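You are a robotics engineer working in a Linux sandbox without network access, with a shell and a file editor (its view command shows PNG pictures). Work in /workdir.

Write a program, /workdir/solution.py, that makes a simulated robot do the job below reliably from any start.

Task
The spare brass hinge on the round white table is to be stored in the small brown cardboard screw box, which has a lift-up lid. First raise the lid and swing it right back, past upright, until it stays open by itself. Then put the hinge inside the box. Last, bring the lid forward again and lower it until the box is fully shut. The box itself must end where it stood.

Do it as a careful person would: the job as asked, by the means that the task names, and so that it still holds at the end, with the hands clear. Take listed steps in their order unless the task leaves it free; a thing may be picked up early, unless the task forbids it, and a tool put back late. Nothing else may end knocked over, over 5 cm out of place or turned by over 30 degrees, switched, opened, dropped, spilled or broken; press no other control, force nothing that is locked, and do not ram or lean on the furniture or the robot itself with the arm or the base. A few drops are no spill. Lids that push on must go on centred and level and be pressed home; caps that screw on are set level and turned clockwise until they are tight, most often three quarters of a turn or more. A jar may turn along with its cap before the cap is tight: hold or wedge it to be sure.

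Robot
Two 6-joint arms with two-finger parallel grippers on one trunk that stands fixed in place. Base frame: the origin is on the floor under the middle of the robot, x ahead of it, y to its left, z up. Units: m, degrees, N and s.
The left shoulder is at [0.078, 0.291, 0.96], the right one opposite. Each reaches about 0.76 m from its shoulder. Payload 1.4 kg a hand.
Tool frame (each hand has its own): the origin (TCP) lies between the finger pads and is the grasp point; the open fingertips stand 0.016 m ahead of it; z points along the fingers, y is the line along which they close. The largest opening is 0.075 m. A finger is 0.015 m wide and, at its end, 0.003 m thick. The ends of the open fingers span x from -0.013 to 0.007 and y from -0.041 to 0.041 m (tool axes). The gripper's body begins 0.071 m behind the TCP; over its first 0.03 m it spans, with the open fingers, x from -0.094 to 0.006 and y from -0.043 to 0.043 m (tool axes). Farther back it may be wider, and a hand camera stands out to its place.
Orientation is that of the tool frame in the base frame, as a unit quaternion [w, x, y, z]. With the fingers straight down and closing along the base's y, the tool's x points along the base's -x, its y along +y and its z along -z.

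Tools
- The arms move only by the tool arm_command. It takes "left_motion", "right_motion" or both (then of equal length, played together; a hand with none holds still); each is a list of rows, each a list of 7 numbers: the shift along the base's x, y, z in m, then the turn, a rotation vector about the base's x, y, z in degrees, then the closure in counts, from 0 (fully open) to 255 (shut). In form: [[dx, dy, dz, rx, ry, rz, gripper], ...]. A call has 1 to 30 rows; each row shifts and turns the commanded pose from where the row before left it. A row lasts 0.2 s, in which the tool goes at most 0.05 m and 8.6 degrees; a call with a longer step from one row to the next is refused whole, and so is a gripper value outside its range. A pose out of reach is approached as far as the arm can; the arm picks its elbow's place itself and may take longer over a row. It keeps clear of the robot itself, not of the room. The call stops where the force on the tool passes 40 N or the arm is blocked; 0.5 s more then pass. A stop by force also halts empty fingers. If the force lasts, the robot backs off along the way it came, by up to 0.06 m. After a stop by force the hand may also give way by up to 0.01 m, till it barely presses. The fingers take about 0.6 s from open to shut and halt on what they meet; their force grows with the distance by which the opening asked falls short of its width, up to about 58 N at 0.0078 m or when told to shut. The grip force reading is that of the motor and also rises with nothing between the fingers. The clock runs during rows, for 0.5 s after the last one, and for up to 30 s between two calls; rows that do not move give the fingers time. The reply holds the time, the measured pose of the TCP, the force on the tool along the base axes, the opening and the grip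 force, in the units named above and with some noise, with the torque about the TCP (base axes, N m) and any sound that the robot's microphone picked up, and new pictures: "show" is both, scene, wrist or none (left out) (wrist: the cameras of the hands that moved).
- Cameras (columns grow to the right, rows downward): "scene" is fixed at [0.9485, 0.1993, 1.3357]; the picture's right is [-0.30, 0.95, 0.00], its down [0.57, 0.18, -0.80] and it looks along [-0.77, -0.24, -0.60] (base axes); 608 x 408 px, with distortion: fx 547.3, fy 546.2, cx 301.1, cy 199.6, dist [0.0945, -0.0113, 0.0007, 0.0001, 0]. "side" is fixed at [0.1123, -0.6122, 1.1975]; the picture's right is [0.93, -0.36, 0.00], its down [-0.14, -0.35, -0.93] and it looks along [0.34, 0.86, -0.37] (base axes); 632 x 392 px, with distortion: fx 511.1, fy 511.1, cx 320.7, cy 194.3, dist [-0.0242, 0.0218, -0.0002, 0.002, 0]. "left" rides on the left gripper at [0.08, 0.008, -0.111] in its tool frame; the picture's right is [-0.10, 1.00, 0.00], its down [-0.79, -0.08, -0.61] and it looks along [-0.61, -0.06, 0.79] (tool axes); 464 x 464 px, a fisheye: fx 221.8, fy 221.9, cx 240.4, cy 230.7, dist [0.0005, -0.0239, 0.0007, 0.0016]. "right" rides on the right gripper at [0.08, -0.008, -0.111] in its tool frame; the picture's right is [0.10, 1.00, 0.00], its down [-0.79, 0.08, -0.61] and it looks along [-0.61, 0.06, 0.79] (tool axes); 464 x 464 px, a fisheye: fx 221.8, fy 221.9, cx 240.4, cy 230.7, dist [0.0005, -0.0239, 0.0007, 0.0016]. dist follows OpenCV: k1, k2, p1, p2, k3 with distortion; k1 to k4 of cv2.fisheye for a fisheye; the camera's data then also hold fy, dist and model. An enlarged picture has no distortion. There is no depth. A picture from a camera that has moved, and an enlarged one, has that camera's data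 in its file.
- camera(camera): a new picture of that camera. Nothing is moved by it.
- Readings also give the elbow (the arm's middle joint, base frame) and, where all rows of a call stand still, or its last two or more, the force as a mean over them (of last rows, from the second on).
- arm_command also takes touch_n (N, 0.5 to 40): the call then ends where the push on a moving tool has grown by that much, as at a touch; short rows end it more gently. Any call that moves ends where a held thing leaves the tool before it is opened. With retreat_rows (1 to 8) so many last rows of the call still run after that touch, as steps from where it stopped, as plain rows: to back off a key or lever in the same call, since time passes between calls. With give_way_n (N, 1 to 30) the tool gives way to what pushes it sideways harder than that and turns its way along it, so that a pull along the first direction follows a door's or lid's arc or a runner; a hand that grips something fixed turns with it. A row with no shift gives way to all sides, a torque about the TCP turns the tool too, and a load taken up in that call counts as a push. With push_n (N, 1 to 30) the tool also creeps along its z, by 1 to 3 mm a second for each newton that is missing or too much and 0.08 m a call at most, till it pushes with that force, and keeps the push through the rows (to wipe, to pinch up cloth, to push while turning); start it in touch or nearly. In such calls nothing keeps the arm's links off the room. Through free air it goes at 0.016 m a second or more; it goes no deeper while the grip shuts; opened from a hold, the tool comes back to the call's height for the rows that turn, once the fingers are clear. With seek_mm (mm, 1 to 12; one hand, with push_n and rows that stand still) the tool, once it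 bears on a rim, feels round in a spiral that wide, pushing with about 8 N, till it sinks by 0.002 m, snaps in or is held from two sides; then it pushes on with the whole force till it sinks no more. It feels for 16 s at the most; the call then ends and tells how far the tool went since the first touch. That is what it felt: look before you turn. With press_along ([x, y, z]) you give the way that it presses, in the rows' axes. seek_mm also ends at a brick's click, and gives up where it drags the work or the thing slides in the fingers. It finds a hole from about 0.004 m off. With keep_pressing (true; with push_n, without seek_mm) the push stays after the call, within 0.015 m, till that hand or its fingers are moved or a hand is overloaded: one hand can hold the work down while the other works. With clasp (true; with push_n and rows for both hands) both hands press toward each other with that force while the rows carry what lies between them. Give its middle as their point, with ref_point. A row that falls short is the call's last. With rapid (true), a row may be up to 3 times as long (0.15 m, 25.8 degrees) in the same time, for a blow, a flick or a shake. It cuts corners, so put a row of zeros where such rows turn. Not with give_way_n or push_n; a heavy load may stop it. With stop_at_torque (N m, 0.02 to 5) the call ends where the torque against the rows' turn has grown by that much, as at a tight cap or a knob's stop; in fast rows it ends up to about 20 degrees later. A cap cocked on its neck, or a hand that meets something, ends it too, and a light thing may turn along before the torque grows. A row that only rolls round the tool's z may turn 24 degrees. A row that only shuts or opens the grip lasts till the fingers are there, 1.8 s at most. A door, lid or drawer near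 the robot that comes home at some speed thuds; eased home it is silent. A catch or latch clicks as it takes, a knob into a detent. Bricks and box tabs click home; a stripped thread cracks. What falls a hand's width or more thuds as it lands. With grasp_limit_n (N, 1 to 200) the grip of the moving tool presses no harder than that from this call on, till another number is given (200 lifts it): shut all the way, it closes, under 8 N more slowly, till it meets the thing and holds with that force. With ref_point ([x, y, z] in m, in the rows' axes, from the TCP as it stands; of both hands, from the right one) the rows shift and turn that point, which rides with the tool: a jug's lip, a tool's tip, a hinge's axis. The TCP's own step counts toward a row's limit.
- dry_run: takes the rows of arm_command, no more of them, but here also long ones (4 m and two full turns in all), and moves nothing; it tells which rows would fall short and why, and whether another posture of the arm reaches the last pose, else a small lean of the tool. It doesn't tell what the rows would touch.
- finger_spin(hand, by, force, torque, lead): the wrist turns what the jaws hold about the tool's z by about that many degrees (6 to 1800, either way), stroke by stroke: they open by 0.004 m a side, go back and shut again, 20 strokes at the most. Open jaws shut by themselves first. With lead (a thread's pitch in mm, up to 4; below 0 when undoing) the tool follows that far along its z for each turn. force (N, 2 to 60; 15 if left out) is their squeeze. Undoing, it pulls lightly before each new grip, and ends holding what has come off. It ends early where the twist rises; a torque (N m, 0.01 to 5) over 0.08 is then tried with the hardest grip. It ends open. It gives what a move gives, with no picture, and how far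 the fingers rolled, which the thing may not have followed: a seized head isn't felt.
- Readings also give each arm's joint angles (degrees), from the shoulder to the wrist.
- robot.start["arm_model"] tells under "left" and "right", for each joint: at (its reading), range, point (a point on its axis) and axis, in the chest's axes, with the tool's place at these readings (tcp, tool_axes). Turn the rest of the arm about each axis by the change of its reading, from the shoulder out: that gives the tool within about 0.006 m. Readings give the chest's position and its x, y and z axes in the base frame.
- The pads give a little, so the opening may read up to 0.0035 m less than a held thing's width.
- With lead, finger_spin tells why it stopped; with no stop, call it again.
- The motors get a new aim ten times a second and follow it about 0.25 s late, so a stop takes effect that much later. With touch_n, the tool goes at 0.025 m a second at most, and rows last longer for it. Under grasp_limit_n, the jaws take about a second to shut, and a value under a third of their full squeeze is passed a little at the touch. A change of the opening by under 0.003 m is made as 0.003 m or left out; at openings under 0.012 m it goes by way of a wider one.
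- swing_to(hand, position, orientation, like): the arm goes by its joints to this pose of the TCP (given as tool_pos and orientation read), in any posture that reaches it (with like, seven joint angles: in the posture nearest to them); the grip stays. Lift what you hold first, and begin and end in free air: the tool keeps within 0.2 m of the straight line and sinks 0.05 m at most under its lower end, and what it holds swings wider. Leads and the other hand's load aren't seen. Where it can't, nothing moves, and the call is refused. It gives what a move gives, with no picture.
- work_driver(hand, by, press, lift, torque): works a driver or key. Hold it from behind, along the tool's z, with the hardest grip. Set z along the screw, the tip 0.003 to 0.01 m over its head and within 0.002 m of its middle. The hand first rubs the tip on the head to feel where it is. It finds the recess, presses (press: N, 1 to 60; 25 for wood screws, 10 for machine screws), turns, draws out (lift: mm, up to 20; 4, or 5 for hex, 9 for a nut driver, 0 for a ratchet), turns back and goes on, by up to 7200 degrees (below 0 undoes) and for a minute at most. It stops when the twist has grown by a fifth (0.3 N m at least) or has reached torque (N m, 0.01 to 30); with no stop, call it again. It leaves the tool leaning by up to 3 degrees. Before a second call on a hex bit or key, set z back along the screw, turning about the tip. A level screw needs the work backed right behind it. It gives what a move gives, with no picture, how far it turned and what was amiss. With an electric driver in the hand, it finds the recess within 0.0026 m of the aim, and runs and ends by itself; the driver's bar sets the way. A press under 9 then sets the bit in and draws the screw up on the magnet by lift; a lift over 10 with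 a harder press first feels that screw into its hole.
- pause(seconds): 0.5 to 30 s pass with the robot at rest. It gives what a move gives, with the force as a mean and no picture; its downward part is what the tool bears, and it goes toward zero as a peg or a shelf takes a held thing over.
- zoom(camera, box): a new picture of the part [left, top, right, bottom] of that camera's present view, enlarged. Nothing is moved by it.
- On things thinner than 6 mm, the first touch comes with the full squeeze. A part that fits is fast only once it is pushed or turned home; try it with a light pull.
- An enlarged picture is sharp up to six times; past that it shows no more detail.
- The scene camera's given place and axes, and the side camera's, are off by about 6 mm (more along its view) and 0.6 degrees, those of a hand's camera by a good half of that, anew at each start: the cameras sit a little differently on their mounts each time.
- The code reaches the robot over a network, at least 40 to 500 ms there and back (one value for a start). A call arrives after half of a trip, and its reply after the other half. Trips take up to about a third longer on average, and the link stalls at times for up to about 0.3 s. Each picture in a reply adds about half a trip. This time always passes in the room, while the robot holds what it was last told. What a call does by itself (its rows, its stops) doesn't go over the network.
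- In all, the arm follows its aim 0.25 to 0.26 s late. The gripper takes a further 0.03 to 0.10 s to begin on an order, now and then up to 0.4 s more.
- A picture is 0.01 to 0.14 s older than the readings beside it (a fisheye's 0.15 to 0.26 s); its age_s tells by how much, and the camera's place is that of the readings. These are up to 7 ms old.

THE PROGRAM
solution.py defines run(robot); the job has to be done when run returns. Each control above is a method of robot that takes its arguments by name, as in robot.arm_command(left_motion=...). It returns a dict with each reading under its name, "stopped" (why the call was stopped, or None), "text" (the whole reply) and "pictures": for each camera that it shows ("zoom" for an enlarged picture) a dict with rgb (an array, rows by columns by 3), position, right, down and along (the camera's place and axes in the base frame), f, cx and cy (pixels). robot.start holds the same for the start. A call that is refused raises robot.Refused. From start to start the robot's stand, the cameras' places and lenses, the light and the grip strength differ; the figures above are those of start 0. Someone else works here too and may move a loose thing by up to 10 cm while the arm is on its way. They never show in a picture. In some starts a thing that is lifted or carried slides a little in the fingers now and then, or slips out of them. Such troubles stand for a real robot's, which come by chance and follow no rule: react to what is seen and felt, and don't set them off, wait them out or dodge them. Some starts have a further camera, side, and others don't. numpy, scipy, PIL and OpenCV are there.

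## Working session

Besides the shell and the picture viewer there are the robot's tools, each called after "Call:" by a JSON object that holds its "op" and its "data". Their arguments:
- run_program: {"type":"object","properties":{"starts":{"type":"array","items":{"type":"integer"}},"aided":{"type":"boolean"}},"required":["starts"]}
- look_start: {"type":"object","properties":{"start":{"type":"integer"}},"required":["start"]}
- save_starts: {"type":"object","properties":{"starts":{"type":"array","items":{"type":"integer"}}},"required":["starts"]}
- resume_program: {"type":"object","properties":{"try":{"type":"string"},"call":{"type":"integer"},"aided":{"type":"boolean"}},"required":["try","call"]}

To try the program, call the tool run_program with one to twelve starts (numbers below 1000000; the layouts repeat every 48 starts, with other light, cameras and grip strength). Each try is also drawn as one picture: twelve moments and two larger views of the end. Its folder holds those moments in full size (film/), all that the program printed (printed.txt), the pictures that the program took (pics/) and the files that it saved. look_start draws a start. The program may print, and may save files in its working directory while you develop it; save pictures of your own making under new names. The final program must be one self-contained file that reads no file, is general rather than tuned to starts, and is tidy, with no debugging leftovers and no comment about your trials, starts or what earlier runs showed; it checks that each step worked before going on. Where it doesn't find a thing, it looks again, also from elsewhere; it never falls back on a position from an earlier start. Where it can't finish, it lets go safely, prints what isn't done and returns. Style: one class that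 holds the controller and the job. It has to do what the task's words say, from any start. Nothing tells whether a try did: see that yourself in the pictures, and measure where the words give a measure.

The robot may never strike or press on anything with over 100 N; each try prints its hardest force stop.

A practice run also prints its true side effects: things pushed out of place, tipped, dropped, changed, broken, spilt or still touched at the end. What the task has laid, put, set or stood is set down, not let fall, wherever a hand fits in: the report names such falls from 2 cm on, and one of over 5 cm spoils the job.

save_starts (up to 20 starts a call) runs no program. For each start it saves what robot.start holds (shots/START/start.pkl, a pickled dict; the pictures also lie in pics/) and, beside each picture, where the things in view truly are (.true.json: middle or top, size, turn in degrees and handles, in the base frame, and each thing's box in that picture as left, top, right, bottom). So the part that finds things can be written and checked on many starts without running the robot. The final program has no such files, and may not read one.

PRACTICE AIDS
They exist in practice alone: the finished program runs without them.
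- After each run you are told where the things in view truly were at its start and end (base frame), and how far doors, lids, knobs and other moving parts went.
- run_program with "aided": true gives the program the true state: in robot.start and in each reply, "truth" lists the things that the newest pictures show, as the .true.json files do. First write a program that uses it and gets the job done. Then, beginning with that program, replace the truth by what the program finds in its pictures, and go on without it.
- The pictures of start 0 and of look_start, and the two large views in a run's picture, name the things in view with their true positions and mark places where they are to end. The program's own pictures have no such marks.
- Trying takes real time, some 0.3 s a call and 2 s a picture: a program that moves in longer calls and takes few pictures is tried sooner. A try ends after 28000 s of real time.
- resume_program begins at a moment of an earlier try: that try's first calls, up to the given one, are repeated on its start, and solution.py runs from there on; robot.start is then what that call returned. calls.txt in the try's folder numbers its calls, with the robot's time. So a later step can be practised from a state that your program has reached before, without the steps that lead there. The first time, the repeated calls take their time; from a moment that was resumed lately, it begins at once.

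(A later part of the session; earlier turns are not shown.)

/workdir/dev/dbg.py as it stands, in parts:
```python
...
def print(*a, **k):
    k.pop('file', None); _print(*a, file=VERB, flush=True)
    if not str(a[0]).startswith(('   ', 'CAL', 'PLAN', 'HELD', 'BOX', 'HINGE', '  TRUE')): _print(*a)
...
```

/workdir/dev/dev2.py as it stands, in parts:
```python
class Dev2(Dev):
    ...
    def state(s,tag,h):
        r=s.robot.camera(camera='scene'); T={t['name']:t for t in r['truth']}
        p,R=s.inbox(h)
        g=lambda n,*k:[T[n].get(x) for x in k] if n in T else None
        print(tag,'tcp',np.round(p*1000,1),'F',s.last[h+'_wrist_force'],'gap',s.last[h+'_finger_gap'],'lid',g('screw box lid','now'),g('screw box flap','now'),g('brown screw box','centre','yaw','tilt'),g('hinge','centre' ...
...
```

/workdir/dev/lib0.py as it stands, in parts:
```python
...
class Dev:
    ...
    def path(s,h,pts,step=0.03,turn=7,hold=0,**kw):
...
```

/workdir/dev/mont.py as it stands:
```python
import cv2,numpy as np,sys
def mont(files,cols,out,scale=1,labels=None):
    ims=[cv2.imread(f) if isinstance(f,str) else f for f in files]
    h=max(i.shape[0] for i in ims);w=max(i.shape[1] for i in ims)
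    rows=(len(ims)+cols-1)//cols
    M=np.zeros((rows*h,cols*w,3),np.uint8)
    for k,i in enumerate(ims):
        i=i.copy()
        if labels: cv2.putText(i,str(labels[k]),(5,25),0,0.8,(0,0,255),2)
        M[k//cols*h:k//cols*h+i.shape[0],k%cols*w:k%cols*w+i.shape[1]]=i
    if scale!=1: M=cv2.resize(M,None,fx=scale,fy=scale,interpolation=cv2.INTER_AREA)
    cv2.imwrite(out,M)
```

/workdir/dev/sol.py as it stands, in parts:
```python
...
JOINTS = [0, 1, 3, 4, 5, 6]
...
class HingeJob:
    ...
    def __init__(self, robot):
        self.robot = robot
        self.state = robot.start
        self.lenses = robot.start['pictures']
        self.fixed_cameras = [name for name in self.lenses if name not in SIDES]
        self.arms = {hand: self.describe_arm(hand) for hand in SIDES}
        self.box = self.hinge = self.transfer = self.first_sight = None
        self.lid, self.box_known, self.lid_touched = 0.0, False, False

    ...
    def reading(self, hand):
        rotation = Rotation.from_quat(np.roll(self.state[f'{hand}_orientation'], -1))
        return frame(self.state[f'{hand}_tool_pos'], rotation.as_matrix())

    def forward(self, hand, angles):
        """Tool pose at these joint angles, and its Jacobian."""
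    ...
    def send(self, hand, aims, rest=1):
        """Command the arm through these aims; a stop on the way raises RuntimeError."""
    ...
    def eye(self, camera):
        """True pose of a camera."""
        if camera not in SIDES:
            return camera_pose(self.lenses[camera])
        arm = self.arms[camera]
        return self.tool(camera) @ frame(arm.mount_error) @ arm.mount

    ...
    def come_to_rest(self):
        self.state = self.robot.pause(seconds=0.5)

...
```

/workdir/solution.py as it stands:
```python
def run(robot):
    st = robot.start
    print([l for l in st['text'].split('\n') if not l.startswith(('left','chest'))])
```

Call:
{"op": "resume_program", "data": {"try": "024_start16", "call": 78}}

```text
start 16: the program ran to its end; ended at 126 s after 0 calls; force stops 1, the hardest at 40 N; side effects: none; picture: runs/026_start16/film.png
truly, at the start (base frame, m): screw box lid middle [0.458, 0.069, 0.771], turned to -0.0 degrees (shut 0.0, open 150.0); hinge middle [0.52, -0.076, 0.723], turned 90.0 degrees; brown screw box middle [0.46, 0.07, 0.745], turned 120.0 degrees; screw box flap middle [0.496, 0.091, 0.77], turned to 4.0 degrees (shut 90.0, open 0.0)
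truly, at the end (base frame, m): screw box lid middle [0.405, 0.037, 0.788], turned to 147.9 degrees (shut 0.0, open 150.0); hinge middle [0.465, -0.045, 0.723], turned 128.0 degrees; brown screw box middle [0.459, 0.069, 0.745], turned 121.0 degrees; wood screw middle [0.461, 0.037, 0.727], turned 121.0 degrees; wood screw middle [0.477, 0.049, 0.727], turned 122.0 degrees; wood screw middle [0.451, 0.033, 0.727], turned -61.0 degrees; wood screw middle [0.47, 0.042, 0.727], turned -61.0 degrees; screw box flap middle [0.374, 0.018, 0.812], turned to 0.9 degrees (shut 90.0, open 0.0); wood screw middle [0.485, 0.055, 0.727], turned -61.0 degrees; wood screw middle [0.433, 0.084, 0.727], turned 121.0 degrees; wood screw middle [0.448, 0.097, 0.727], turned 121.0 degrees; wood screw middle [0.467, 0.105, 0.727], turned 121.0 degrees; wood screw middle [0.423, 0.081, 0.727], turned -58.0 degrees; wood screw middle [0.441, 0.089, 0.727], turned -61.0 degrees; wood screw middle [0.459, 0.099, 0.727], turned -59.0 degrees; mud kitchen frame middle [0.776, 0.271, 0.72], turned 121.0 degrees
truly, parts that move: screw box lid turns from 0 (shut) to 150 (open) degrees: -0 at the start, -0 to 147.9 on the way, 147.9 at the end; screw box flap turns from 90 (shut) to 0 (open) degrees: 4 at the start, 0.9 to 4 on the way, 0.9 at the end
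['time_s: 125.5', 'right_tool_pos: [0.4903, -0.0368, 0.804]', 'right_orientation: [0.036, -0.292, 0.955, 0.04]', 'right_wrist_force: [-8.2, -4.1, -1.8]', 'right_torque: [0.04, -0.1, 0.02]', 'right_finger_gap: 0.0281', 'right_grasp_force: 0.1', 'right_joint angles: [30.6, 75.5, 0.0, 23.5, 75.9, 86.5, -3.3]', 'right_elbow: [0.2971, -0.16, 1.0261]', "right joints allow a turn about the tool's z of: [120.0, -110.0]", 'stops so far: 1, the hardest at 40 N', 'stopped in row 2 (right hand): the force on the tool passed its limit at 40 N (the readings are from after the stop); the commanded pose is now the measured one']
```

```bash
cd /workdir; cat > dev/m5.py <<'E'
def MAIN(j):
    h = 'right'; arm = j.arms[h]; arm.gap = 0.028
    def rep(tag): _print(tag, j.state[h + '_joint angles'], j.state[h + '_wrist_force'], j.state[h + '_torque'], [k for k in j.state if 'reach' in k or 'stopp' in k][1:])
    j.come_to_rest(); rep('rest')
    _print(j.robot.start['arm_model'][h]['range'])
    q = np.array(j.state[h + '_joint angles'])[JOINTS]
    arm.aim = j.reading(h) @ np.eye(4)
    # the commanded pose is unknown here: provoke nothing, just measure changes
    for d in ([0,0,0,-5,0,0],[0,0,0,-5,0,0],[0,-10,20,0,0,0],[0,0,0,3,0,0],[0,0,0,3,0,0],[0,0,0,3,0,0],[0,0,0,3,0,0]):
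        a = j.forward(h, q)[0]; q = q + d; b = j.forward(h, q)[0]; arm.aim = a
        try: j.send(h, [b], rest=3)
        except RuntimeError as e: _print(e)
        rep(str(d))
E
cat dev/sol.py dev/dbg.py dev/m5.py | sed "s/self.lenses = robot.start\['pictures'\]/self.lenses = pickle.load(open('\/workdir\/shots\/16\/start.pkl','rb'))['pictures']/" > solution.py
```

```text
(no output)
```

Call:
{"op": "resume_program", "data": {"try": "024_start16", "call": 74}}

```text
start 16: the program ran to its end; ended at 133 s after 8 calls; force stops 1, the hardest at 40 N; side effects: none; picture: runs/027_start16/film.png
truly, at the start (base frame, m): screw box lid middle [0.458, 0.069, 0.771], turned to -0.0 degrees (shut 0.0, open 150.0); hinge middle [0.52, -0.076, 0.723], turned 90.0 degrees; brown screw box middle [0.46, 0.07, 0.745], turned 120.0 degrees; screw box flap middle [0.496, 0.091, 0.77], turned to 4.0 degrees (shut 90.0, open 0.0)
truly, at the end (base frame, m): screw box lid middle [0.405, 0.037, 0.788], turned to 147.9 degrees (shut 0.0, open 150.0); hinge middle [0.465, -0.045, 0.723], turned 128.0 degrees; brown screw box middle [0.459, 0.069, 0.745], turned 121.0 degrees; screw box flap middle [0.374, 0.018, 0.812], turned to 0.9 degrees (shut 90.0, open 0.0); wood screw middle [0.461, 0.037, 0.727], turned 121.0 degrees; wood screw middle [0.451, 0.033, 0.727], turned -61.0 degrees; wood screw middle [0.47, 0.042, 0.727], turned -61.0 degrees; wood screw middle [0.433, 0.084, 0.727], turned 121.0 degrees; wood screw middle [0.423, 0.081, 0.727], turned -58.0 degrees; wood screw middle [0.441, 0.089, 0.727], turned -61.0 degrees
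truly, parts that move: screw box lid turns from 0 (shut) to 150 (open) degrees: -0 at the start, -0 to 147.9 on the way, 147.9 at the end; screw box flap turns from 90 (shut) to 0 (open) degrees: 4 at the start, 0.9 to 4 on the way, 0.9 at the end
rest [30.5, 73.0, 0.0, 23.2, 76.9, 86.5, -3.5] [-8.6, -4.8, -1.7] [0.33, -0.66, 0.02] []
[[-148.0, 173.0], [-88.0, 118.0], [0.0, 0.0], [2.0, 175.0], [-88.0, 88.0], [2.0, 178.0], [-118.0, 118.0]]
the right arm stopped: stopped in row 3 (right hand): the force on the tool passed its limit at 40 N (the readings are from after the stop); the commanded pose is now the measured one
[0, 0, 0, -5, 0, 0] [30.5, 76.1, 0.0, 22.9, 75.8, 86.5, -3.3] [0.8, 0.2, -3.9] [0.01, -0.02, 0.02] ['stopped in row 3 (right hand)']
[0, 0, 0, -5, 0, 0] [30.5, 74.4, 0.0, 24.3, 70.7, 86.4, -3.3] [-0.4, 0.1, 0.5] [0.02, -0.03, 0.0] []
[0, -10, 20, 0, 0, 0] [30.6, 67.5, 0.0, 41.3, 72.1, 86.5, -3.3] [13.7, 7.8, -1.8] [-0.01, 0.07, -0.03] []
[0, 0, 0, 3, 0, 0] [30.6, 65.4, 0.0, 45.0, 73.0, 86.5, -3.4] [-1.1, 0.2, -0.8] [0.0, 0.04, 0.01] []
[0, 0, 0, 3, 0, 0] [30.5, 65.2, 0.0, 45.2, 75.2, 86.4, -3.4] [4.3, 2.5, -0.5] [0.0, -0.02, -0.03] []
[0, 0, 0, 3, 0, 0] [30.5, 65.2, 0.0, 45.6, 78.1, 86.5, -3.4] [3.8, 2.2, 0.0] [0.05, -0.01, -0.04] []
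[0, 0, 0, 3, 0, 0] [30.5, 65.1, 0.0, 45.7, 81.0, 86.5, -3.4] [-3.2, -0.6, -1.2] [0.01, -0.03, -0.02] []
```

```bash
cd /workdir; ls runs/025_start16/film runs/025_start16/pics; python3 - <<'E'
import sys,glob;sys.path.insert(0,'dev')
import cv2
from mont import mont
fs=sorted(glob.glob('runs/025_start16/pics/*side.png'))[:1]+sorted(glob.glob('runs/025_start16/pics/*scene.png'))[:1]+sorted(glob.glob('runs/025_start16/pics/*right.png'))[:1]+sorted(glob.glob('runs/025_start16/pics/*left.png'))[:1]
mont([cv2.imread(f) for f in fs],2,'pics/m0.png',1.0,[f[-14:] for f in fs])
E
```

```text
runs/025_start16/film:
00_0s.png
01_13s.png
02_22s.png
03_38s.png
04_50s.png
05_55s.png
06_67s.png
07_76s.png
08_89s.png
09_103s.png
10_109s.png
11_120s.pngls: cannot access 'runs/025_start16/pics': No such file or directory
Traceback (most recent call last):
  File "<stdin>", line 5, in <module>
  File "/workdir/dev/mont.py", line 4, in mont
    h=max(i.shape[0] for i in ims);w=max(i.shape[1] for i in ims)
ValueError: max() iterable argument is empty
```

View /workdir/pics/m0.png

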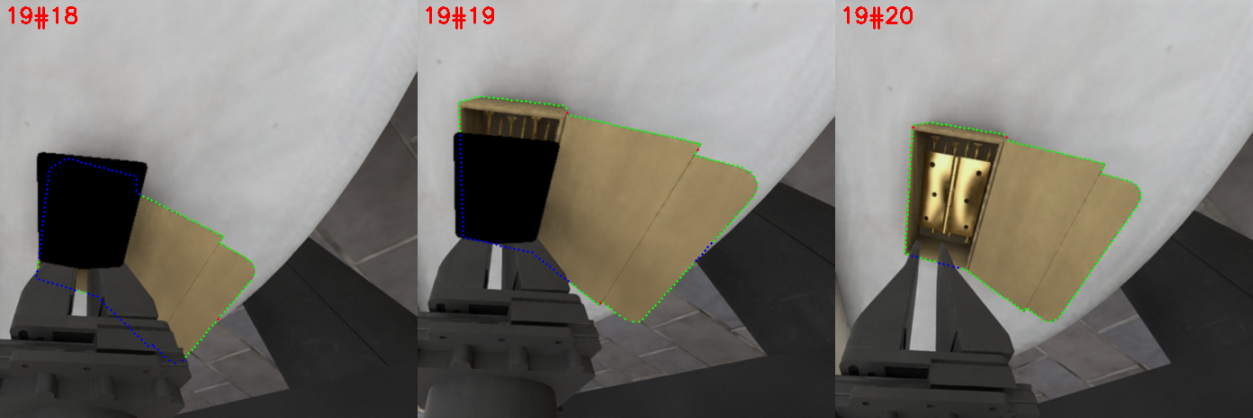

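```bash
cd /workdir; cat > solution.py <<'E'
def run(robot):
    for c in ('side','scene','right','left'): robot.camera(camera=c)
    for i in range(4):
        s=robot.pause(seconds=1); print(s['right_joint angles'],s['right_wrist_force'],s['right_torque'],s['right_tool_pos'])
E
```

```text
(no output)
```

Call:
{"op": "resume_program", "data": {"try": "024_start16", "call": 74}}

```text
start 16: the program ran to its end; ended at 130 s after 8 calls; force stops 0; side effects: none; picture: runs/028_start16/film.png
truly, at the start (base frame, m): screw box lid middle [0.458, 0.069, 0.771], turned to -0.0 degrees (shut 0.0, open 150.0); hinge middle [0.52, -0.076, 0.723], turned 90.0 degrees; brown screw box middle [0.46, 0.07, 0.745], turned 120.0 degrees; screw box flap middle [0.496, 0.091, 0.77], turned to 4.0 degrees (shut 90.0, open 0.0)
truly, at the end (base frame, m): screw box lid middle [0.405, 0.037, 0.788], turned to 147.9 degrees (shut 0.0, open 150.0); hinge middle [0.465, -0.045, 0.723], turned 128.0 degrees; brown screw box middle [0.459, 0.069, 0.745], turned 121.0 degrees; wood screw middle [0.461, 0.037, 0.727], turned 121.0 degrees; wood screw middle [0.477, 0.049, 0.727], turned 122.0 degrees; screw box flap middle [0.374, 0.018, 0.812], turned to 0.9 degrees (shut 90.0, open 0.0); wood screw middle [0.451, 0.033, 0.727], turned -61.0 degrees; wood screw middle [0.47, 0.042, 0.727], turned -61.0 degrees; wood screw middle [0.495, 0.057, 0.727], turned 120.0 degrees; wood screw middle [0.485, 0.055, 0.727], turned -61.0 degrees; wood screw middle [0.433, 0.084, 0.727], turned 121.0 degrees; wood screw middle [0.448, 0.097, 0.727], turned 121.0 degrees; wood screw middle [0.467, 0.105, 0.727], turned 121.0 degrees; wood screw middle [0.441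, 0.089, 0.727], turned -61.0 degrees; wood screw middle [0.423, 0.081, 0.727], turned -58.0 degrees; wood screw middle [0.459, 0.099, 0.727], turned -59.0 degrees
truly, parts that move: screw box lid turns from 0 (shut) to 150 (open) degrees: -0 at the start, -0 to 147.9 on the way, 147.9 at the end; screw box flap turns from 90 (shut) to 0 (open) degrees: 4 at the start, 0.9 to 4 on the way, 0.9 at the end
[30.5, 73.0, 0.0, 23.2, 76.9, 86.4, -3.5] [-8.9, -4.4, -2.1] [0.37, -0.68, 0.01] [0.494, -0.0359, 0.827]
[30.5, 73.0, 0.0, 23.2, 76.9, 86.4, -3.5] [-8.1, -4.1, -2.1] [0.39, -0.66, 0.03] [0.4941, -0.0359, 0.827]
[30.4, 73.0, 0.0, 23.1, 76.9, 86.4, -3.5] [-8.1, -2.9, -1.7] [0.37, -0.66, 0.04] [0.4942, -0.0359, 0.827]
[30.4, 73.0, 0.0, 23.1, 76.9, 86.4, -3.5] [-7.4, -3.9, -1.5] [0.38, -0.66, 0.03] [0.4943, -0.0359, 0.827]
```

```bash
cd /workdir; python3 - <<'E'
import sys,glob;sys.path.insert(0,'dev')
import cv2
from mont import mont
fs=[sorted(glob.glob(f'runs/028_start16/pics/*{c}.png'))[-1] for c in ('side','scene','left')]
mont([cv2.imread(f) for f in fs],3,'pics/m0.png',0.8,[f[-14:] for f in fs])
E
```

```text
(no output)
```

View /workdir/pics/m0.png

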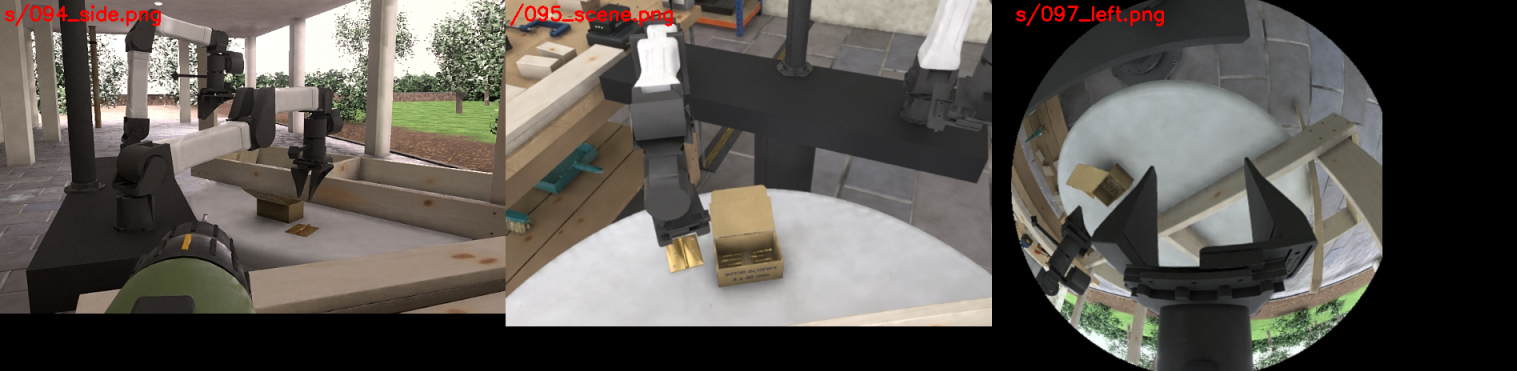

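```bash
cd /workdir; wc -l dev/sol.py; sed -n 1,470p dev/sol.py
```

```text
888 dev/sol.py
"""Open the screw box, lay the brass hinge in it and shut it again.

Box and hinge are located by fitting their outlines to enlarged pictures. A fixed camera gives
the first estimate; a hand's own camera, calibrated on its fingertips, corrects that arm's
readings before every contact. Poses are 4 x 4 matrices, lengths metres, angles degrees.
"""
import itertools
from contextlib import suppress
from types import SimpleNamespace

import cv2
import numpy as np
from numpy.linalg import inv, norm
from scipy.ndimage import gaussian_filter1d, map_coordinates
from scipy.spatial.transform import Rotation

SIDES = {'left': 1, 'right': -1}
UP = np.array([0.0, 0.0, 1.0])
ATTEMPTS = 6

# Arm and gripper; points are in the tool frame.
DOWN = np.diag([-1.0, 1.0, -1.0])
JOINTS = [0, 1, 3, 4, 5, 6]
JOINT_LAG = np.array([0.2, 0.7, 0.45, 0.35, 0.3, 0.25])  # friction keeps joints this far behind
STRAIGHT_ELBOW = 20
WORK_DEPTHS = (0.4, 0.1)  # how far under the chest a table can be worked on
FULL_GAP, PICK_GAP, RELEASE_GAP = 0.075, 0.028, 0.013
TIP_AHEAD = 0.016
TIP_HALF_WIDTH = 0.0075
TIP_CORNER = np.array([0.0065, 0.039, 0.0155])  # outermost point of an open finger, as pictured
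HAND_BULK = [(x, side * y, z) for side in (1, -1) for x, y, z in (
    (0, 0.018, 0.016), (0, 0.03, -0.03), (0.006, 0.043, -0.071), (-0.045, 0.043, -0.071),
    (-0.094, 0.043, -0.071), (0.09, 0.02, -0.095))]
WIDEST_ZOOM = 1.05  # radians off a fisheye's axis, beyond which a picture is not enlarged

# Box frame: origin in the middle of its base, x toward the flap, y along the lid's fold.
BOX_HALF_WIDTH, BOX_HALF_LENGTH, BOX_HEIGHT = 0.035, 0.0582, 0.05
LID_PIVOT = np.array([-0.035, 0.0, 0.0514])
LID_LENGTH, CARD = 0.0647, 0.0012
FLAP_LENGTH, FLAP_HALF_WIDTH, FLAP_CORNER = 0.0236, 0.0533, 0.009
LID_ANGLES = (0, 15, 35, 60, 90, 120, 145)
LID_BACK, LID_OPEN, LID_SHUT = 142, 138, 2
LEANS = ((70, 68), (70, 62), (68, 55), (62, 50), (55, 42))  # of the hand, in front of and behind the box
SCREWS_TOP = 0.012
ENTRY_ROLL = 15
BRASS_SHARE = 0.25

# Hinge frame: origin in the middle of its underside, x along the knuckle.
HINGE_HALF_LENGTH, HINGE_HALF_WIDTH, LEAF, KNUCKLE_RADIUS = 0.038, 0.0305, 0.002, 0.0035


def turn(x=0.0, y=0.0, z=0.0):
    return cv2.Rodrigues(np.radians([x, y, z]))[0]


def turn_vector(rotation):
    return Rotation.from_matrix(rotation[:3, :3]).as_rotvec(degrees=True)


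def turn_between(a, b):
    return Rotation.align_vectors([b / norm(b)], [a / norm(a)])[0].as_matrix()


def frame(place=(0, 0, 0), rotation=np.eye(3)):
    pose = np.eye(4)
    pose[:3, :3], pose[:3, 3] = rotation, place
    return pose


def shift(x=0.0, y=0.0, z=0.0):
    return frame((x, y, z))


def apply(pose, points):
    return np.asarray(points) @ pose[:3, :3].T + pose[:3, 3]


def levelled(pose):
    return frame(pose[:3, 3], turn_between(pose[:3, 2], UP) @ pose[:3, :3])


def step_between(a, b):
    """Shift and turn vector that lead from one pose to another."""
    return np.r_[b[:3, 3] - a[:3, 3], turn_vector(b @ inv(a))]


def apart(a, b):
    """Distance and angle between two poses."""
    return norm(step_between(a, b).reshape(2, 3), axis=1)


def prism(polygon, low, high):
    return np.array([[x, y, z] for z in (low, high) for x, y in polygon])


def mirrored(half):
    return [(x, side * y) for x, y in half for side in (1, -1)]


def box_shape(lid, flap=0.0):
    """Body, lid and flap as convex solids."""
    body = prism(mirrored([(-BOX_HALF_WIDTH, BOX_HALF_LENGTH), (BOX_HALF_WIDTH, BOX_HALF_LENGTH)]),
                 0, BOX_HEIGHT)
    top = prism(mirrored([(0, BOX_HALF_LENGTH), (LID_LENGTH, BOX_HALF_LENGTH)]), -CARD / 2, CARD / 2)
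    corner = [(FLAP_LENGTH + FLAP_CORNER * (np.cos(a) - 1), FLAP_HALF_WIDTH + FLAP_CORNER * (np.sin(a) - 1))
              for a in np.radians([0, 30, 60, 90])]
    tab = prism(mirrored([(0, FLAP_HALF_WIDTH)] + corner), -CARD / 2, CARD / 2)
    lid_pose = frame(LID_PIVOT, turn(y=-lid))
    return [body, apply(lid_pose, top), apply(lid_pose @ frame((LID_LENGTH, 0, 0), turn(y=flap)), tab)]


def hinge_shape():
    """Leaves and knuckle as convex solids."""
    leaves = prism(mirrored([(-HINGE_HALF_LENGTH, HINGE_HALF_WIDTH), (HINGE_HALF_LENGTH, HINGE_HALF_WIDTH)]),
                   0, LEAF)
    ring = [(KNUCKLE_RADIUS * np.cos(a), KNUCKLE_RADIUS * (1 + np.sin(a))) for a in np.radians(range(0, 360, 45))]
    return [leaves, prism(ring, -HINGE_HALF_LENGTH, HINGE_HALF_LENGTH)[:, [2, 0, 1]]]


def camera_pose(picture):
    return frame(picture['position'], np.array([picture['right'], picture['down'], picture['along']]).T)


def project(picture, points):
    """Pixels of points given in the camera's frame."""
    x = points[:, :2] / np.maximum(points[:, 2:], 1e-3)
    r = norm(x, axis=1, keepdims=True) + 1e-9
    if picture.get('model') == 'fisheye':
        a = np.arctan(r)
        x = x * a / r * np.polyval([*picture['dist'][::-1], 1], a * a)
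    elif picture.get('model') == 'radial':
        x = x * np.polyval([picture['dist'][1], picture['dist'][0], 1], np.minimum(r * r, 1))
    return x * [picture['f'], picture.get('fy', picture['f'])] + [picture['cx'], picture['cy']]


def sight_line(picture, pixel):
    """Unit direction of a pixel of an enlarged picture, in the camera's frame."""
    line = np.array([pixel[0] - picture['cx'], pixel[1] - picture['cy'], picture['f']])
    return line / norm(line)


def analyse(picture, pose):
    """A picture taken from a pose, balanced on the white table, with brownness, brightness and glare."""
    image = cv2.GaussianBlur(picture['rgb'].astype(np.float32), (0, 0), 0.7)
    bright = image.mean(2)
    brown = (image[..., 0] - image[..., 2]) / (bright + 8)
    table = bright >= np.percentile(bright, 70)
    table &= abs(brown - np.percentile(brown[table], 25)) < 0.05
    image /= np.maximum(np.median(image[table], 0), 1)
    bright = image.mean(2)
    brown = (image[..., 0] - image[..., 2]) / (bright + 0.05)
    glare = np.clip((bright - 1.04) / 0.1, 0, 1) * (picture['rgb'].max(2) > 235)
    return SimpleNamespace(picture=picture, pose=pose, image=image, bright=bright, brown=brown,
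                           mask=(brown > 0.3) & (bright > 0.12), glare=glare)


def pixels(view, pose, points):
    return project(view.picture, apply(inv(view.pose) @ pose, points))


def blacked_out(view, points):
    """The view without what lies at or behind a convex thing with these corners."""
    rgb = view.picture['rgb'].copy()
    hull = cv2.convexHull(pixels(view, np.eye(4), points).astype(np.int32))
    cv2.polylines(cv2.fillConvexPoly(rgb, hull, (0, 0, 0)), [hull], True, (0, 0, 0), 7)
    return analyse({**view.picture, 'rgb': rgb}, view.pose)


def blobs(view, gap):
    """Hulls of the brown patches that lie on the table, the best surrounded first."""
    patch = np.ones((gap, gap), np.uint8)
    mask = cv2.morphologyEx(view.mask.astype(np.uint8), cv2.MORPH_CLOSE, patch)
    table = (abs(view.brown) < 0.18) & (view.bright > 0.45)
    found = []
    for contour in cv2.findContours(mask, cv2.RETR_LIST, cv2.CHAIN_APPROX_SIMPLE)[0]:
        hull = cv2.convexHull(contour)
        if cv2.contourArea(contour, oriented=True) < -6 * gap ** 2:
            near = cv2.dilate(cv2.fillConvexPoly(np.zeros_like(mask), hull, 1), patch)
            share = table[cv2.dilate(near, patch) > near]
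            if share.size and share.mean() > 0.45:
                found.append((share.mean(), hull))
    return [hull for _, hull in sorted(found, key=lambda item: -item[0])]


def blob_poses(view, hull, solids):
    """Upright poses, one for each heading, in which the solids have the blob's place and size."""
    def measure(polygon):
        m = cv2.moments(polygon)
        return sight_line(view.picture, (m['m10'] / m['m00'], m['m01'] / m['m00'])), np.sqrt(m['m00'])

    line, size = measure(hull)
    corners = np.concatenate(solids)
    for heading in range(0, 360, 15):
        place = line * 0.5
        for _ in range(3):
            pose = frame(apply(view.pose, place), turn(z=heading))
            own_line, own_size = measure(cv2.convexHull(pixels(view, pose, corners).astype(np.float32)))
            place = turn_between(own_line, line) @ place * own_size / size
        yield frame(apply(view.pose, place), turn(z=heading))


def align(view, pose, solids, reach):
    """Slide the silhouette by up to reach pixels onto the brown area; gives score and pose."""
    evidence = np.select([view.mask | (view.glare > 0.5), view.bright < 0.25], [1, 0], -1).astype(np.float32)[::2, ::2]
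    shape = np.zeros(evidence.shape, np.uint8)
    for solid in solids:
        cv2.fillConvexPoly(shape, cv2.convexHull(np.round(pixels(view, pose, solid) / 2).astype(np.int32)), 1)
    template = 1.5 * shape - 0.5 * cv2.dilate(shape, np.ones((15, 15), np.uint8))
    scores = cv2.matchTemplate(np.pad(evidence, reach // 2), template.astype(np.float32), cv2.TM_CCORR)
    row, column = np.unravel_index(scores.argmax(), scores.shape)
    middle = apply(inv(view.pose) @ pose, np.concatenate(solids).mean(0))
    offset = np.array([2 * column - reach, 2 * row - reach, 0]) * middle[2] / view.picture['f']
    return scores.max(), view.pose @ frame(rotation=turn_between(middle, middle + offset)) @ inv(view.pose) @ pose


def outline(solids):
    """Samples on the joint outline of projected solids: weights of their corners, outward normals."""
    hulls, first = [], 0
    for corners in solids:
        order = cv2.convexHull(corners.astype(np.float32), returnPoints=False).ravel()
        starts = corners[order]
        sides = np.roll(starts, -1, 0) - starts
        normals = sides[:, ::-1] * [1, -1] / (norm(sides, axis=1, keepdims=True) + 1e-9)
        normals *= np.sign(((starts - starts.mean(0)) * normals).sum())
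        hulls.append((order + first, starts, sides, normals))
        first += len(corners)
    unit, weights, outward = np.eye(first), [], []
    for hull in hulls:
        for i, j, start, side, normal in zip(hull[0], np.roll(hull[0], -1), *hull[1:]):
            count = int(min(norm(side), 1500) / 5)
            along = (np.arange(count)[:, None] + 0.5) / max(count, 1)
            for other in hulls:
                if other is not hull:
                    beyond = (start + along * side + 0.2 * normal) @ other[3].T - (other[1] * other[3]).sum(1)
                    along = along[beyond.max(1) > 0]
            weights.extend((1 - along) * unit[i] + along * unit[j])
            outward.extend([normal] * len(along))
    return np.reshape(weights, (-1, first)), np.reshape(outward, (-1, 2))


def find_edges(view, points, normals, reach):
    """Distance along each normal to a step from brown to table, and whether there is one."""
    steps = np.arange(-reach - 5, reach + 5.01, 0.5)
    lines = (points[:, None] + steps[None, :, None] * normals[:, None]).T[::-1].transpose(0, 2, 1)
    brown, glare, *colour = (map_coordinates(layer, lines, order=1, mode='nearest')
                             for layer in (view.brown, view.glare, *view.image.transpose(2, 0, 1)))
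    colour = np.stack(colour, -1)
    brown = np.clip((brown - 0.15) / 0.25, glare, 1)
    drop = gaussian_filter1d(brown[:, :-12] - brown[:, 12:], 1.5, axis=1)
    drop = (drop * (1 - 0.3 * (steps[6:-6] / (reach + 2)) ** 2))[:, 4:-4]
    rows, best = np.arange(len(points)), drop.argmax(1) + 10
    profile = colour[rows[:, None], best[:, None] + np.arange(-7, 8)]
    profile = profile - profile[:, -1:]
    inside = (profile * profile[:, :1]).sum(2) / ((profile[:, :1] ** 2).sum(2) + 1e-9)
    distance = steps[best - 7] + (np.clip(inside, 0, 1).sum(1) - 0.5) / 2
    edge = points + distance[:, None] * normals
    framed = (edge > 4).all(1) & (edge < np.array(view.brown.shape[::-1]) - 5).all(1)
    return distance, framed & (drop.max(1) > 0.5) & (colour[rows, best + 9].mean(1) > 0.33)


def fit_outline(view, shape, pose, angles, spread):
    """Fit a pose, and the shape's own angles, to the edges; spread is how far each may stray."""
    middle = np.concatenate(shape(*angles)).mean(0)

    def varied(x):
        rotation = turn(*x[:3])
        return pose @ frame(middle - rotation @ middle + x[3:6] / 1000, rotation), np.add(angles, x[6:])

    def solids(x):
        moved, own = varied(x)
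        return [pixels(view, moved, solid) for solid in shape(*own)]

    x, firmness = np.zeros(len(spread)), np.diag(1.0 / np.square(spread))
    for reach in (30, 20, 12, 6, 4, 4):
        weights, normals = outline(solids(x))
        if len(weights) < 20:
            return None
        points = weights @ np.concatenate(solids(x))
        distance, seen = find_edges(view, points, normals, reach)
        slopes = np.stack([((weights @ np.concatenate(solids(x + 0.01 * unit)) - points) * normals).sum(1) / 0.01
                           for unit in np.eye(len(x))], 1)
        change, scale = np.zeros(len(x)), reach / 5
        for _ in range(8):
            trust = seen / (scale ** 2 + (distance - slopes @ change) ** 2) / 2
            change = np.linalg.solve(slopes.T @ (trust[:, None] * slopes) + firmness,
                                     slopes.T @ (trust * distance) - firmness @ x)
        x += change
    pose, angles = varied(x)
    tolerance = max(1.2, 0.0005 * view.picture['f'] / norm(pose[:3, 3] - view.pose[:3, 3]))
    agreeing = seen & (abs(distance - slopes @ change) < tolerance)
    return SimpleNamespace(pose=pose, angles=angles, count=agreeing.sum(), share=agreeing.mean(),
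                           purity=agreeing.sum() / max(seen.sum(), 1))


def best_fit(view, shape, guesses, spread, reach):
    """Fit the most promising of several (pose, angles) guesses."""
    ranked = sorted(((*align(view, pose, shape(*angles), reach), angles) for pose, angles in guesses),
                    key=lambda guess: -guess[0])
    fits = [fit_outline(view, shape, pose, angles, spread) for _, pose, angles in ranked[:4]]
    return max(filter(None, fits), key=lambda fit: fit.count * fit.purity, default=None)


def fingertip_pixels(picture, expected):
    """The outermost pixel of either dark finger, or None unless both stand clear and bright-backed."""
    bright = cv2.GaussianBlur(picture['rgb'].max(2).astype(np.float32), (0, 0), 0.8)
    across = (expected[1] - expected[0]) / (2000 * TIP_CORNER[1])
    upward = np.array([across[1], -across[0]])
    columns, rows = np.arange(-16, 16, 0.1), np.arange(18, -24, -0.1)
    tips = []
    for centre in expected:
        grid = (centre + columns[None, :, None] * across + rows[:, None, None] * upward).astype(np.float32)
        patch = cv2.remap(bright, grid, None, cv2.INTER_LINEAR, borderMode=cv2.BORDER_REPLICATE)
        dark, light = np.percentile(patch[-40:], 10), np.percentile(patch[:150], 60)
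        labels = cv2.connectedComponents((patch < (dark + light) / 2).astype(np.uint8))[1]
        finger = labels == np.bincount(labels[-1], minlength=2)[1:].argmax() + 1
        top = np.argmax(finger.sum(1) >= 5)
        if light < 1.5 * dark or not 0 < top < len(rows) - 12 or not 28 <= finger[top + 12].sum() <= 48:
            return None
        tips.append(centre + columns[finger[top + 12]].mean() * across + rows[top] * upward)
    return tips


class HingeJob:
    """Controller of both arms and their cameras, and the job itself."""

    def __init__(self, robot):
        self.robot = robot
        self.state = robot.start
        self.lenses = robot.start['pictures']
        self.fixed_cameras = [name for name in self.lenses if name not in SIDES]
        self.arms = {hand: self.describe_arm(hand) for hand in SIDES}
        self.box = self.hinge = self.transfer = self.first_sight = None
        self.lid, self.box_known, self.lid_touched = 0.0, False, False

    # ---- Kinematics, in the frame of the arms' readings

    def describe_arm(self, hand):
        model = self.state['arm_model'][hand]
        chest = frame(self.state['chest position'], np.transpose(self.state['chest axes']))
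        axes = np.array(model['axis'])[JOINTS] @ chest[:3, :3].T
        limits = np.array(model['range'], float)[JOINTS]
        limits[2, 0] = STRAIGHT_ELBOW
        tool = chest @ frame(model['tcp'], np.transpose(model['tool_axes']))
        return SimpleNamespace(
            rest=np.array(model['at'])[JOINTS], limits=limits, axes=axes / norm(axes, axis=1, keepdims=True),
            points=apply(chest, model['point'])[JOINTS], tool=frame(tool[:3, 3], turn(*turn_vector(tool))),
            aim=self.reading(hand), gap=FULL_GAP, offset=np.zeros(3), twist=np.eye(3), calibrated=False,
            mount=inv(self.reading(hand)) @ camera_pose(self.lenses[hand]), mount_error=np.zeros(3))

    def reading(self, hand):
        rotation = Rotation.from_quat(np.roll(self.state[f'{hand}_orientation'], -1))
        return frame(self.state[f'{hand}_tool_pos'], rotation.as_matrix())

    def forward(self, hand, angles):
        """Tool pose at these joint angles, and its Jacobian."""
        arm = self.arms[hand]
        link, axes, points = np.eye(4), [], []
        for axis, point, angle in zip(arm.axes, arm.points, angles - arm.rest):
            axes.append(link[:3, :3] @ axis)
            points.append(apply(link, point))
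            rotation = turn(*axis * angle)
            link = link @ frame(point - rotation @ point, rotation)
        pose = link @ arm.tool
        return pose, np.hstack([np.cross(axes, pose[:3, 3] - points), 0.3 * np.array(axes)]).T

    def solve(self, hand, pose, seed=None):
        """Joint angles for a pose, and how far they keep from their limits (negative: out of reach)."""
        angles = np.array(self.state[f'{hand}_joint angles'])[JOINTS] if seed is None else seed
        for _ in range(40):
            reached, jacobian = self.forward(hand, angles)
            error = np.r_[pose[:3, 3] - reached[:3, 3], 0.3 * np.radians(turn_vector(pose @ inv(reached)))]
            if norm(error) < 2e-5:
                break
            change = np.degrees(np.linalg.solve(jacobian.T @ jacobian + 1e-4 * np.eye(6), jacobian.T @ error))
            angles = (angles + change * min(1, 20 / abs(change).max()) + 180) % 360 - 180
        low, high = self.arms[hand].limits.T
        return angles, min(*(angles - low), *(high - angles)) if norm(error) < 1e-3 else -90

    def margin(self, hand, *poses):
        """The least room that any joint has left in these true poses."""
        return min(self.solve(hand, self.as_read(hand, pose), self.arms[hand].rest)[1] for pose in poses)

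    # ---- Motion; poses are true ones, that is, corrected by the hand's last look

    def tool(self, hand):
        arm, pose = self.arms[hand], self.reading(hand)
        return frame(pose[:3, 3] + arm.offset, arm.twist @ pose[:3, :3])

    def as_read(self, hand, pose):
        arm = self.arms[hand]
        return frame(pose[:3, 3] - arm.offset, arm.twist.T @ pose[:3, :3])

    def send(self, hand, aims, rest=1):
        """Command the arm through these aims; a stop on the way raises RuntimeError."""
        arm = self.arms[hand]
        closure = round(255 * (1 - arm.gap / FULL_GAP))
        rows = []
        for aim in aims:
            row = step_between(arm.aim, aim)
            count = 1 + int(max(norm(row[:3]) / 0.045, norm(row[3:]) / 8))
            rows += [[*(row / count).tolist(), closure]] * count
            arm.aim = aim
        rows += [[0, 0, 0, 0, 0, 0, closure]] * rest
        for first in range(0, len(rows), 30):
            self.state = self.robot.arm_command(**{f'{hand}_motion': rows[first:first + 30]})
            if self.state['stopped'] or any('out of reach' in key for key in self.state):
                arm.aim = self.reading(hand)
                raise RuntimeError(f"the {hand} arm stopped: {self.state['stopped'] or 'out of reach'}")

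    def route(self, hand, poses, step):
        """Aims along straight lines through the poses, which lead each joint by its friction."""
        here = self.reading(hand)
        angles = self.solve(hand, here)[0]
        lead = self.solve(hand, self.arms[hand].aim, angles)[0] - angles
        aims = []
        for pose in poses:
            goal, first = self.as_read(hand, pose), angles
            last, room = self.solve(hand, goal, first)
            if room < -STRAIGHT_ELBOW / 2:
                raise RuntimeError(f'a pose is beyond the reach of the {hand} arm')
            count = 1 + int(max(apart(goal, here)[0] / step, abs(last - first).max() / 6))
            for part in np.arange(1, count + 1) / count:
                seed = first + part * (last - first)
                between = frame((here + part * (goal - here))[:3, 3], self.forward(hand, seed)[0][:3, :3])
                change = self.solve(hand, between, seed)[0] - angles
                lead = np.clip(lead + 2 * change, -JOINT_LAG, JOINT_LAG)
                angles = angles + change
                aims.append(self.forward(hand, angles + lead)[0])
            here = goal
        return aims

    def follow(self, hand, poses, step=0.025):
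        self.send(hand, self.route(hand, poses, step))

    def choose(self, plans):
        """The best rated plan whose poses keep the arm off the robot's body, if possible with room to spare."""
        ranked = sorted((plan for plan in plans if plan.room > 0), key=lambda plan: -plan.rating)
        for spare, plan in itertools.product((0.02, 0), ranked[:10]):
            with suppress(RuntimeError, self.robot.Refused):
                aims = self.route(plan.hand, [shift(x=-spare) @ pose for pose in plan.poses], 0.05)
                aims = [self.arms[plan.hand].aim, *aims[::-1][::1 + len(aims) // 30][::-1]]
                rows = [[*step_between(a, b).tolist(), 0] for a, b in zip(aims, aims[1:])]
                if 'fall short' not in ' '.join(self.robot.dry_run(**{f'{plan.hand}_motion': rows})):
                    return plan
        return None

    def settle(self, hand, pose, step=0.01):
        """Go to a pose, and correct what the readings show to be left."""
        aim = pose
        for _ in range(4):
            self.follow(hand, [aim], step)
            error = (pose - self.tool(hand))[:3, 3]
            if norm(error) < 0.003:
                return
            aim = frame(0.6 * error) @ aim

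    def lower(self, hand, pose):
        """Sink to a pose in short steps, steering by shoulder and wrist; False if something bears the tool.

        The elbow is left alone: nearly straight, it follows small corrections only by jerks.
        """
        steering, heights = [0, 1, 3], []
        for _ in range(40):
            error = (pose - self.tool(hand))[:3, 3]
            if error[2] > -0.0015:
                return True
            sinking = norm(error[:2]) < 0.0025
            if sinking:
                heights.append(-error[2])
                if len(heights) > 3 and heights[-4] - heights[-1] < 0.002:
```

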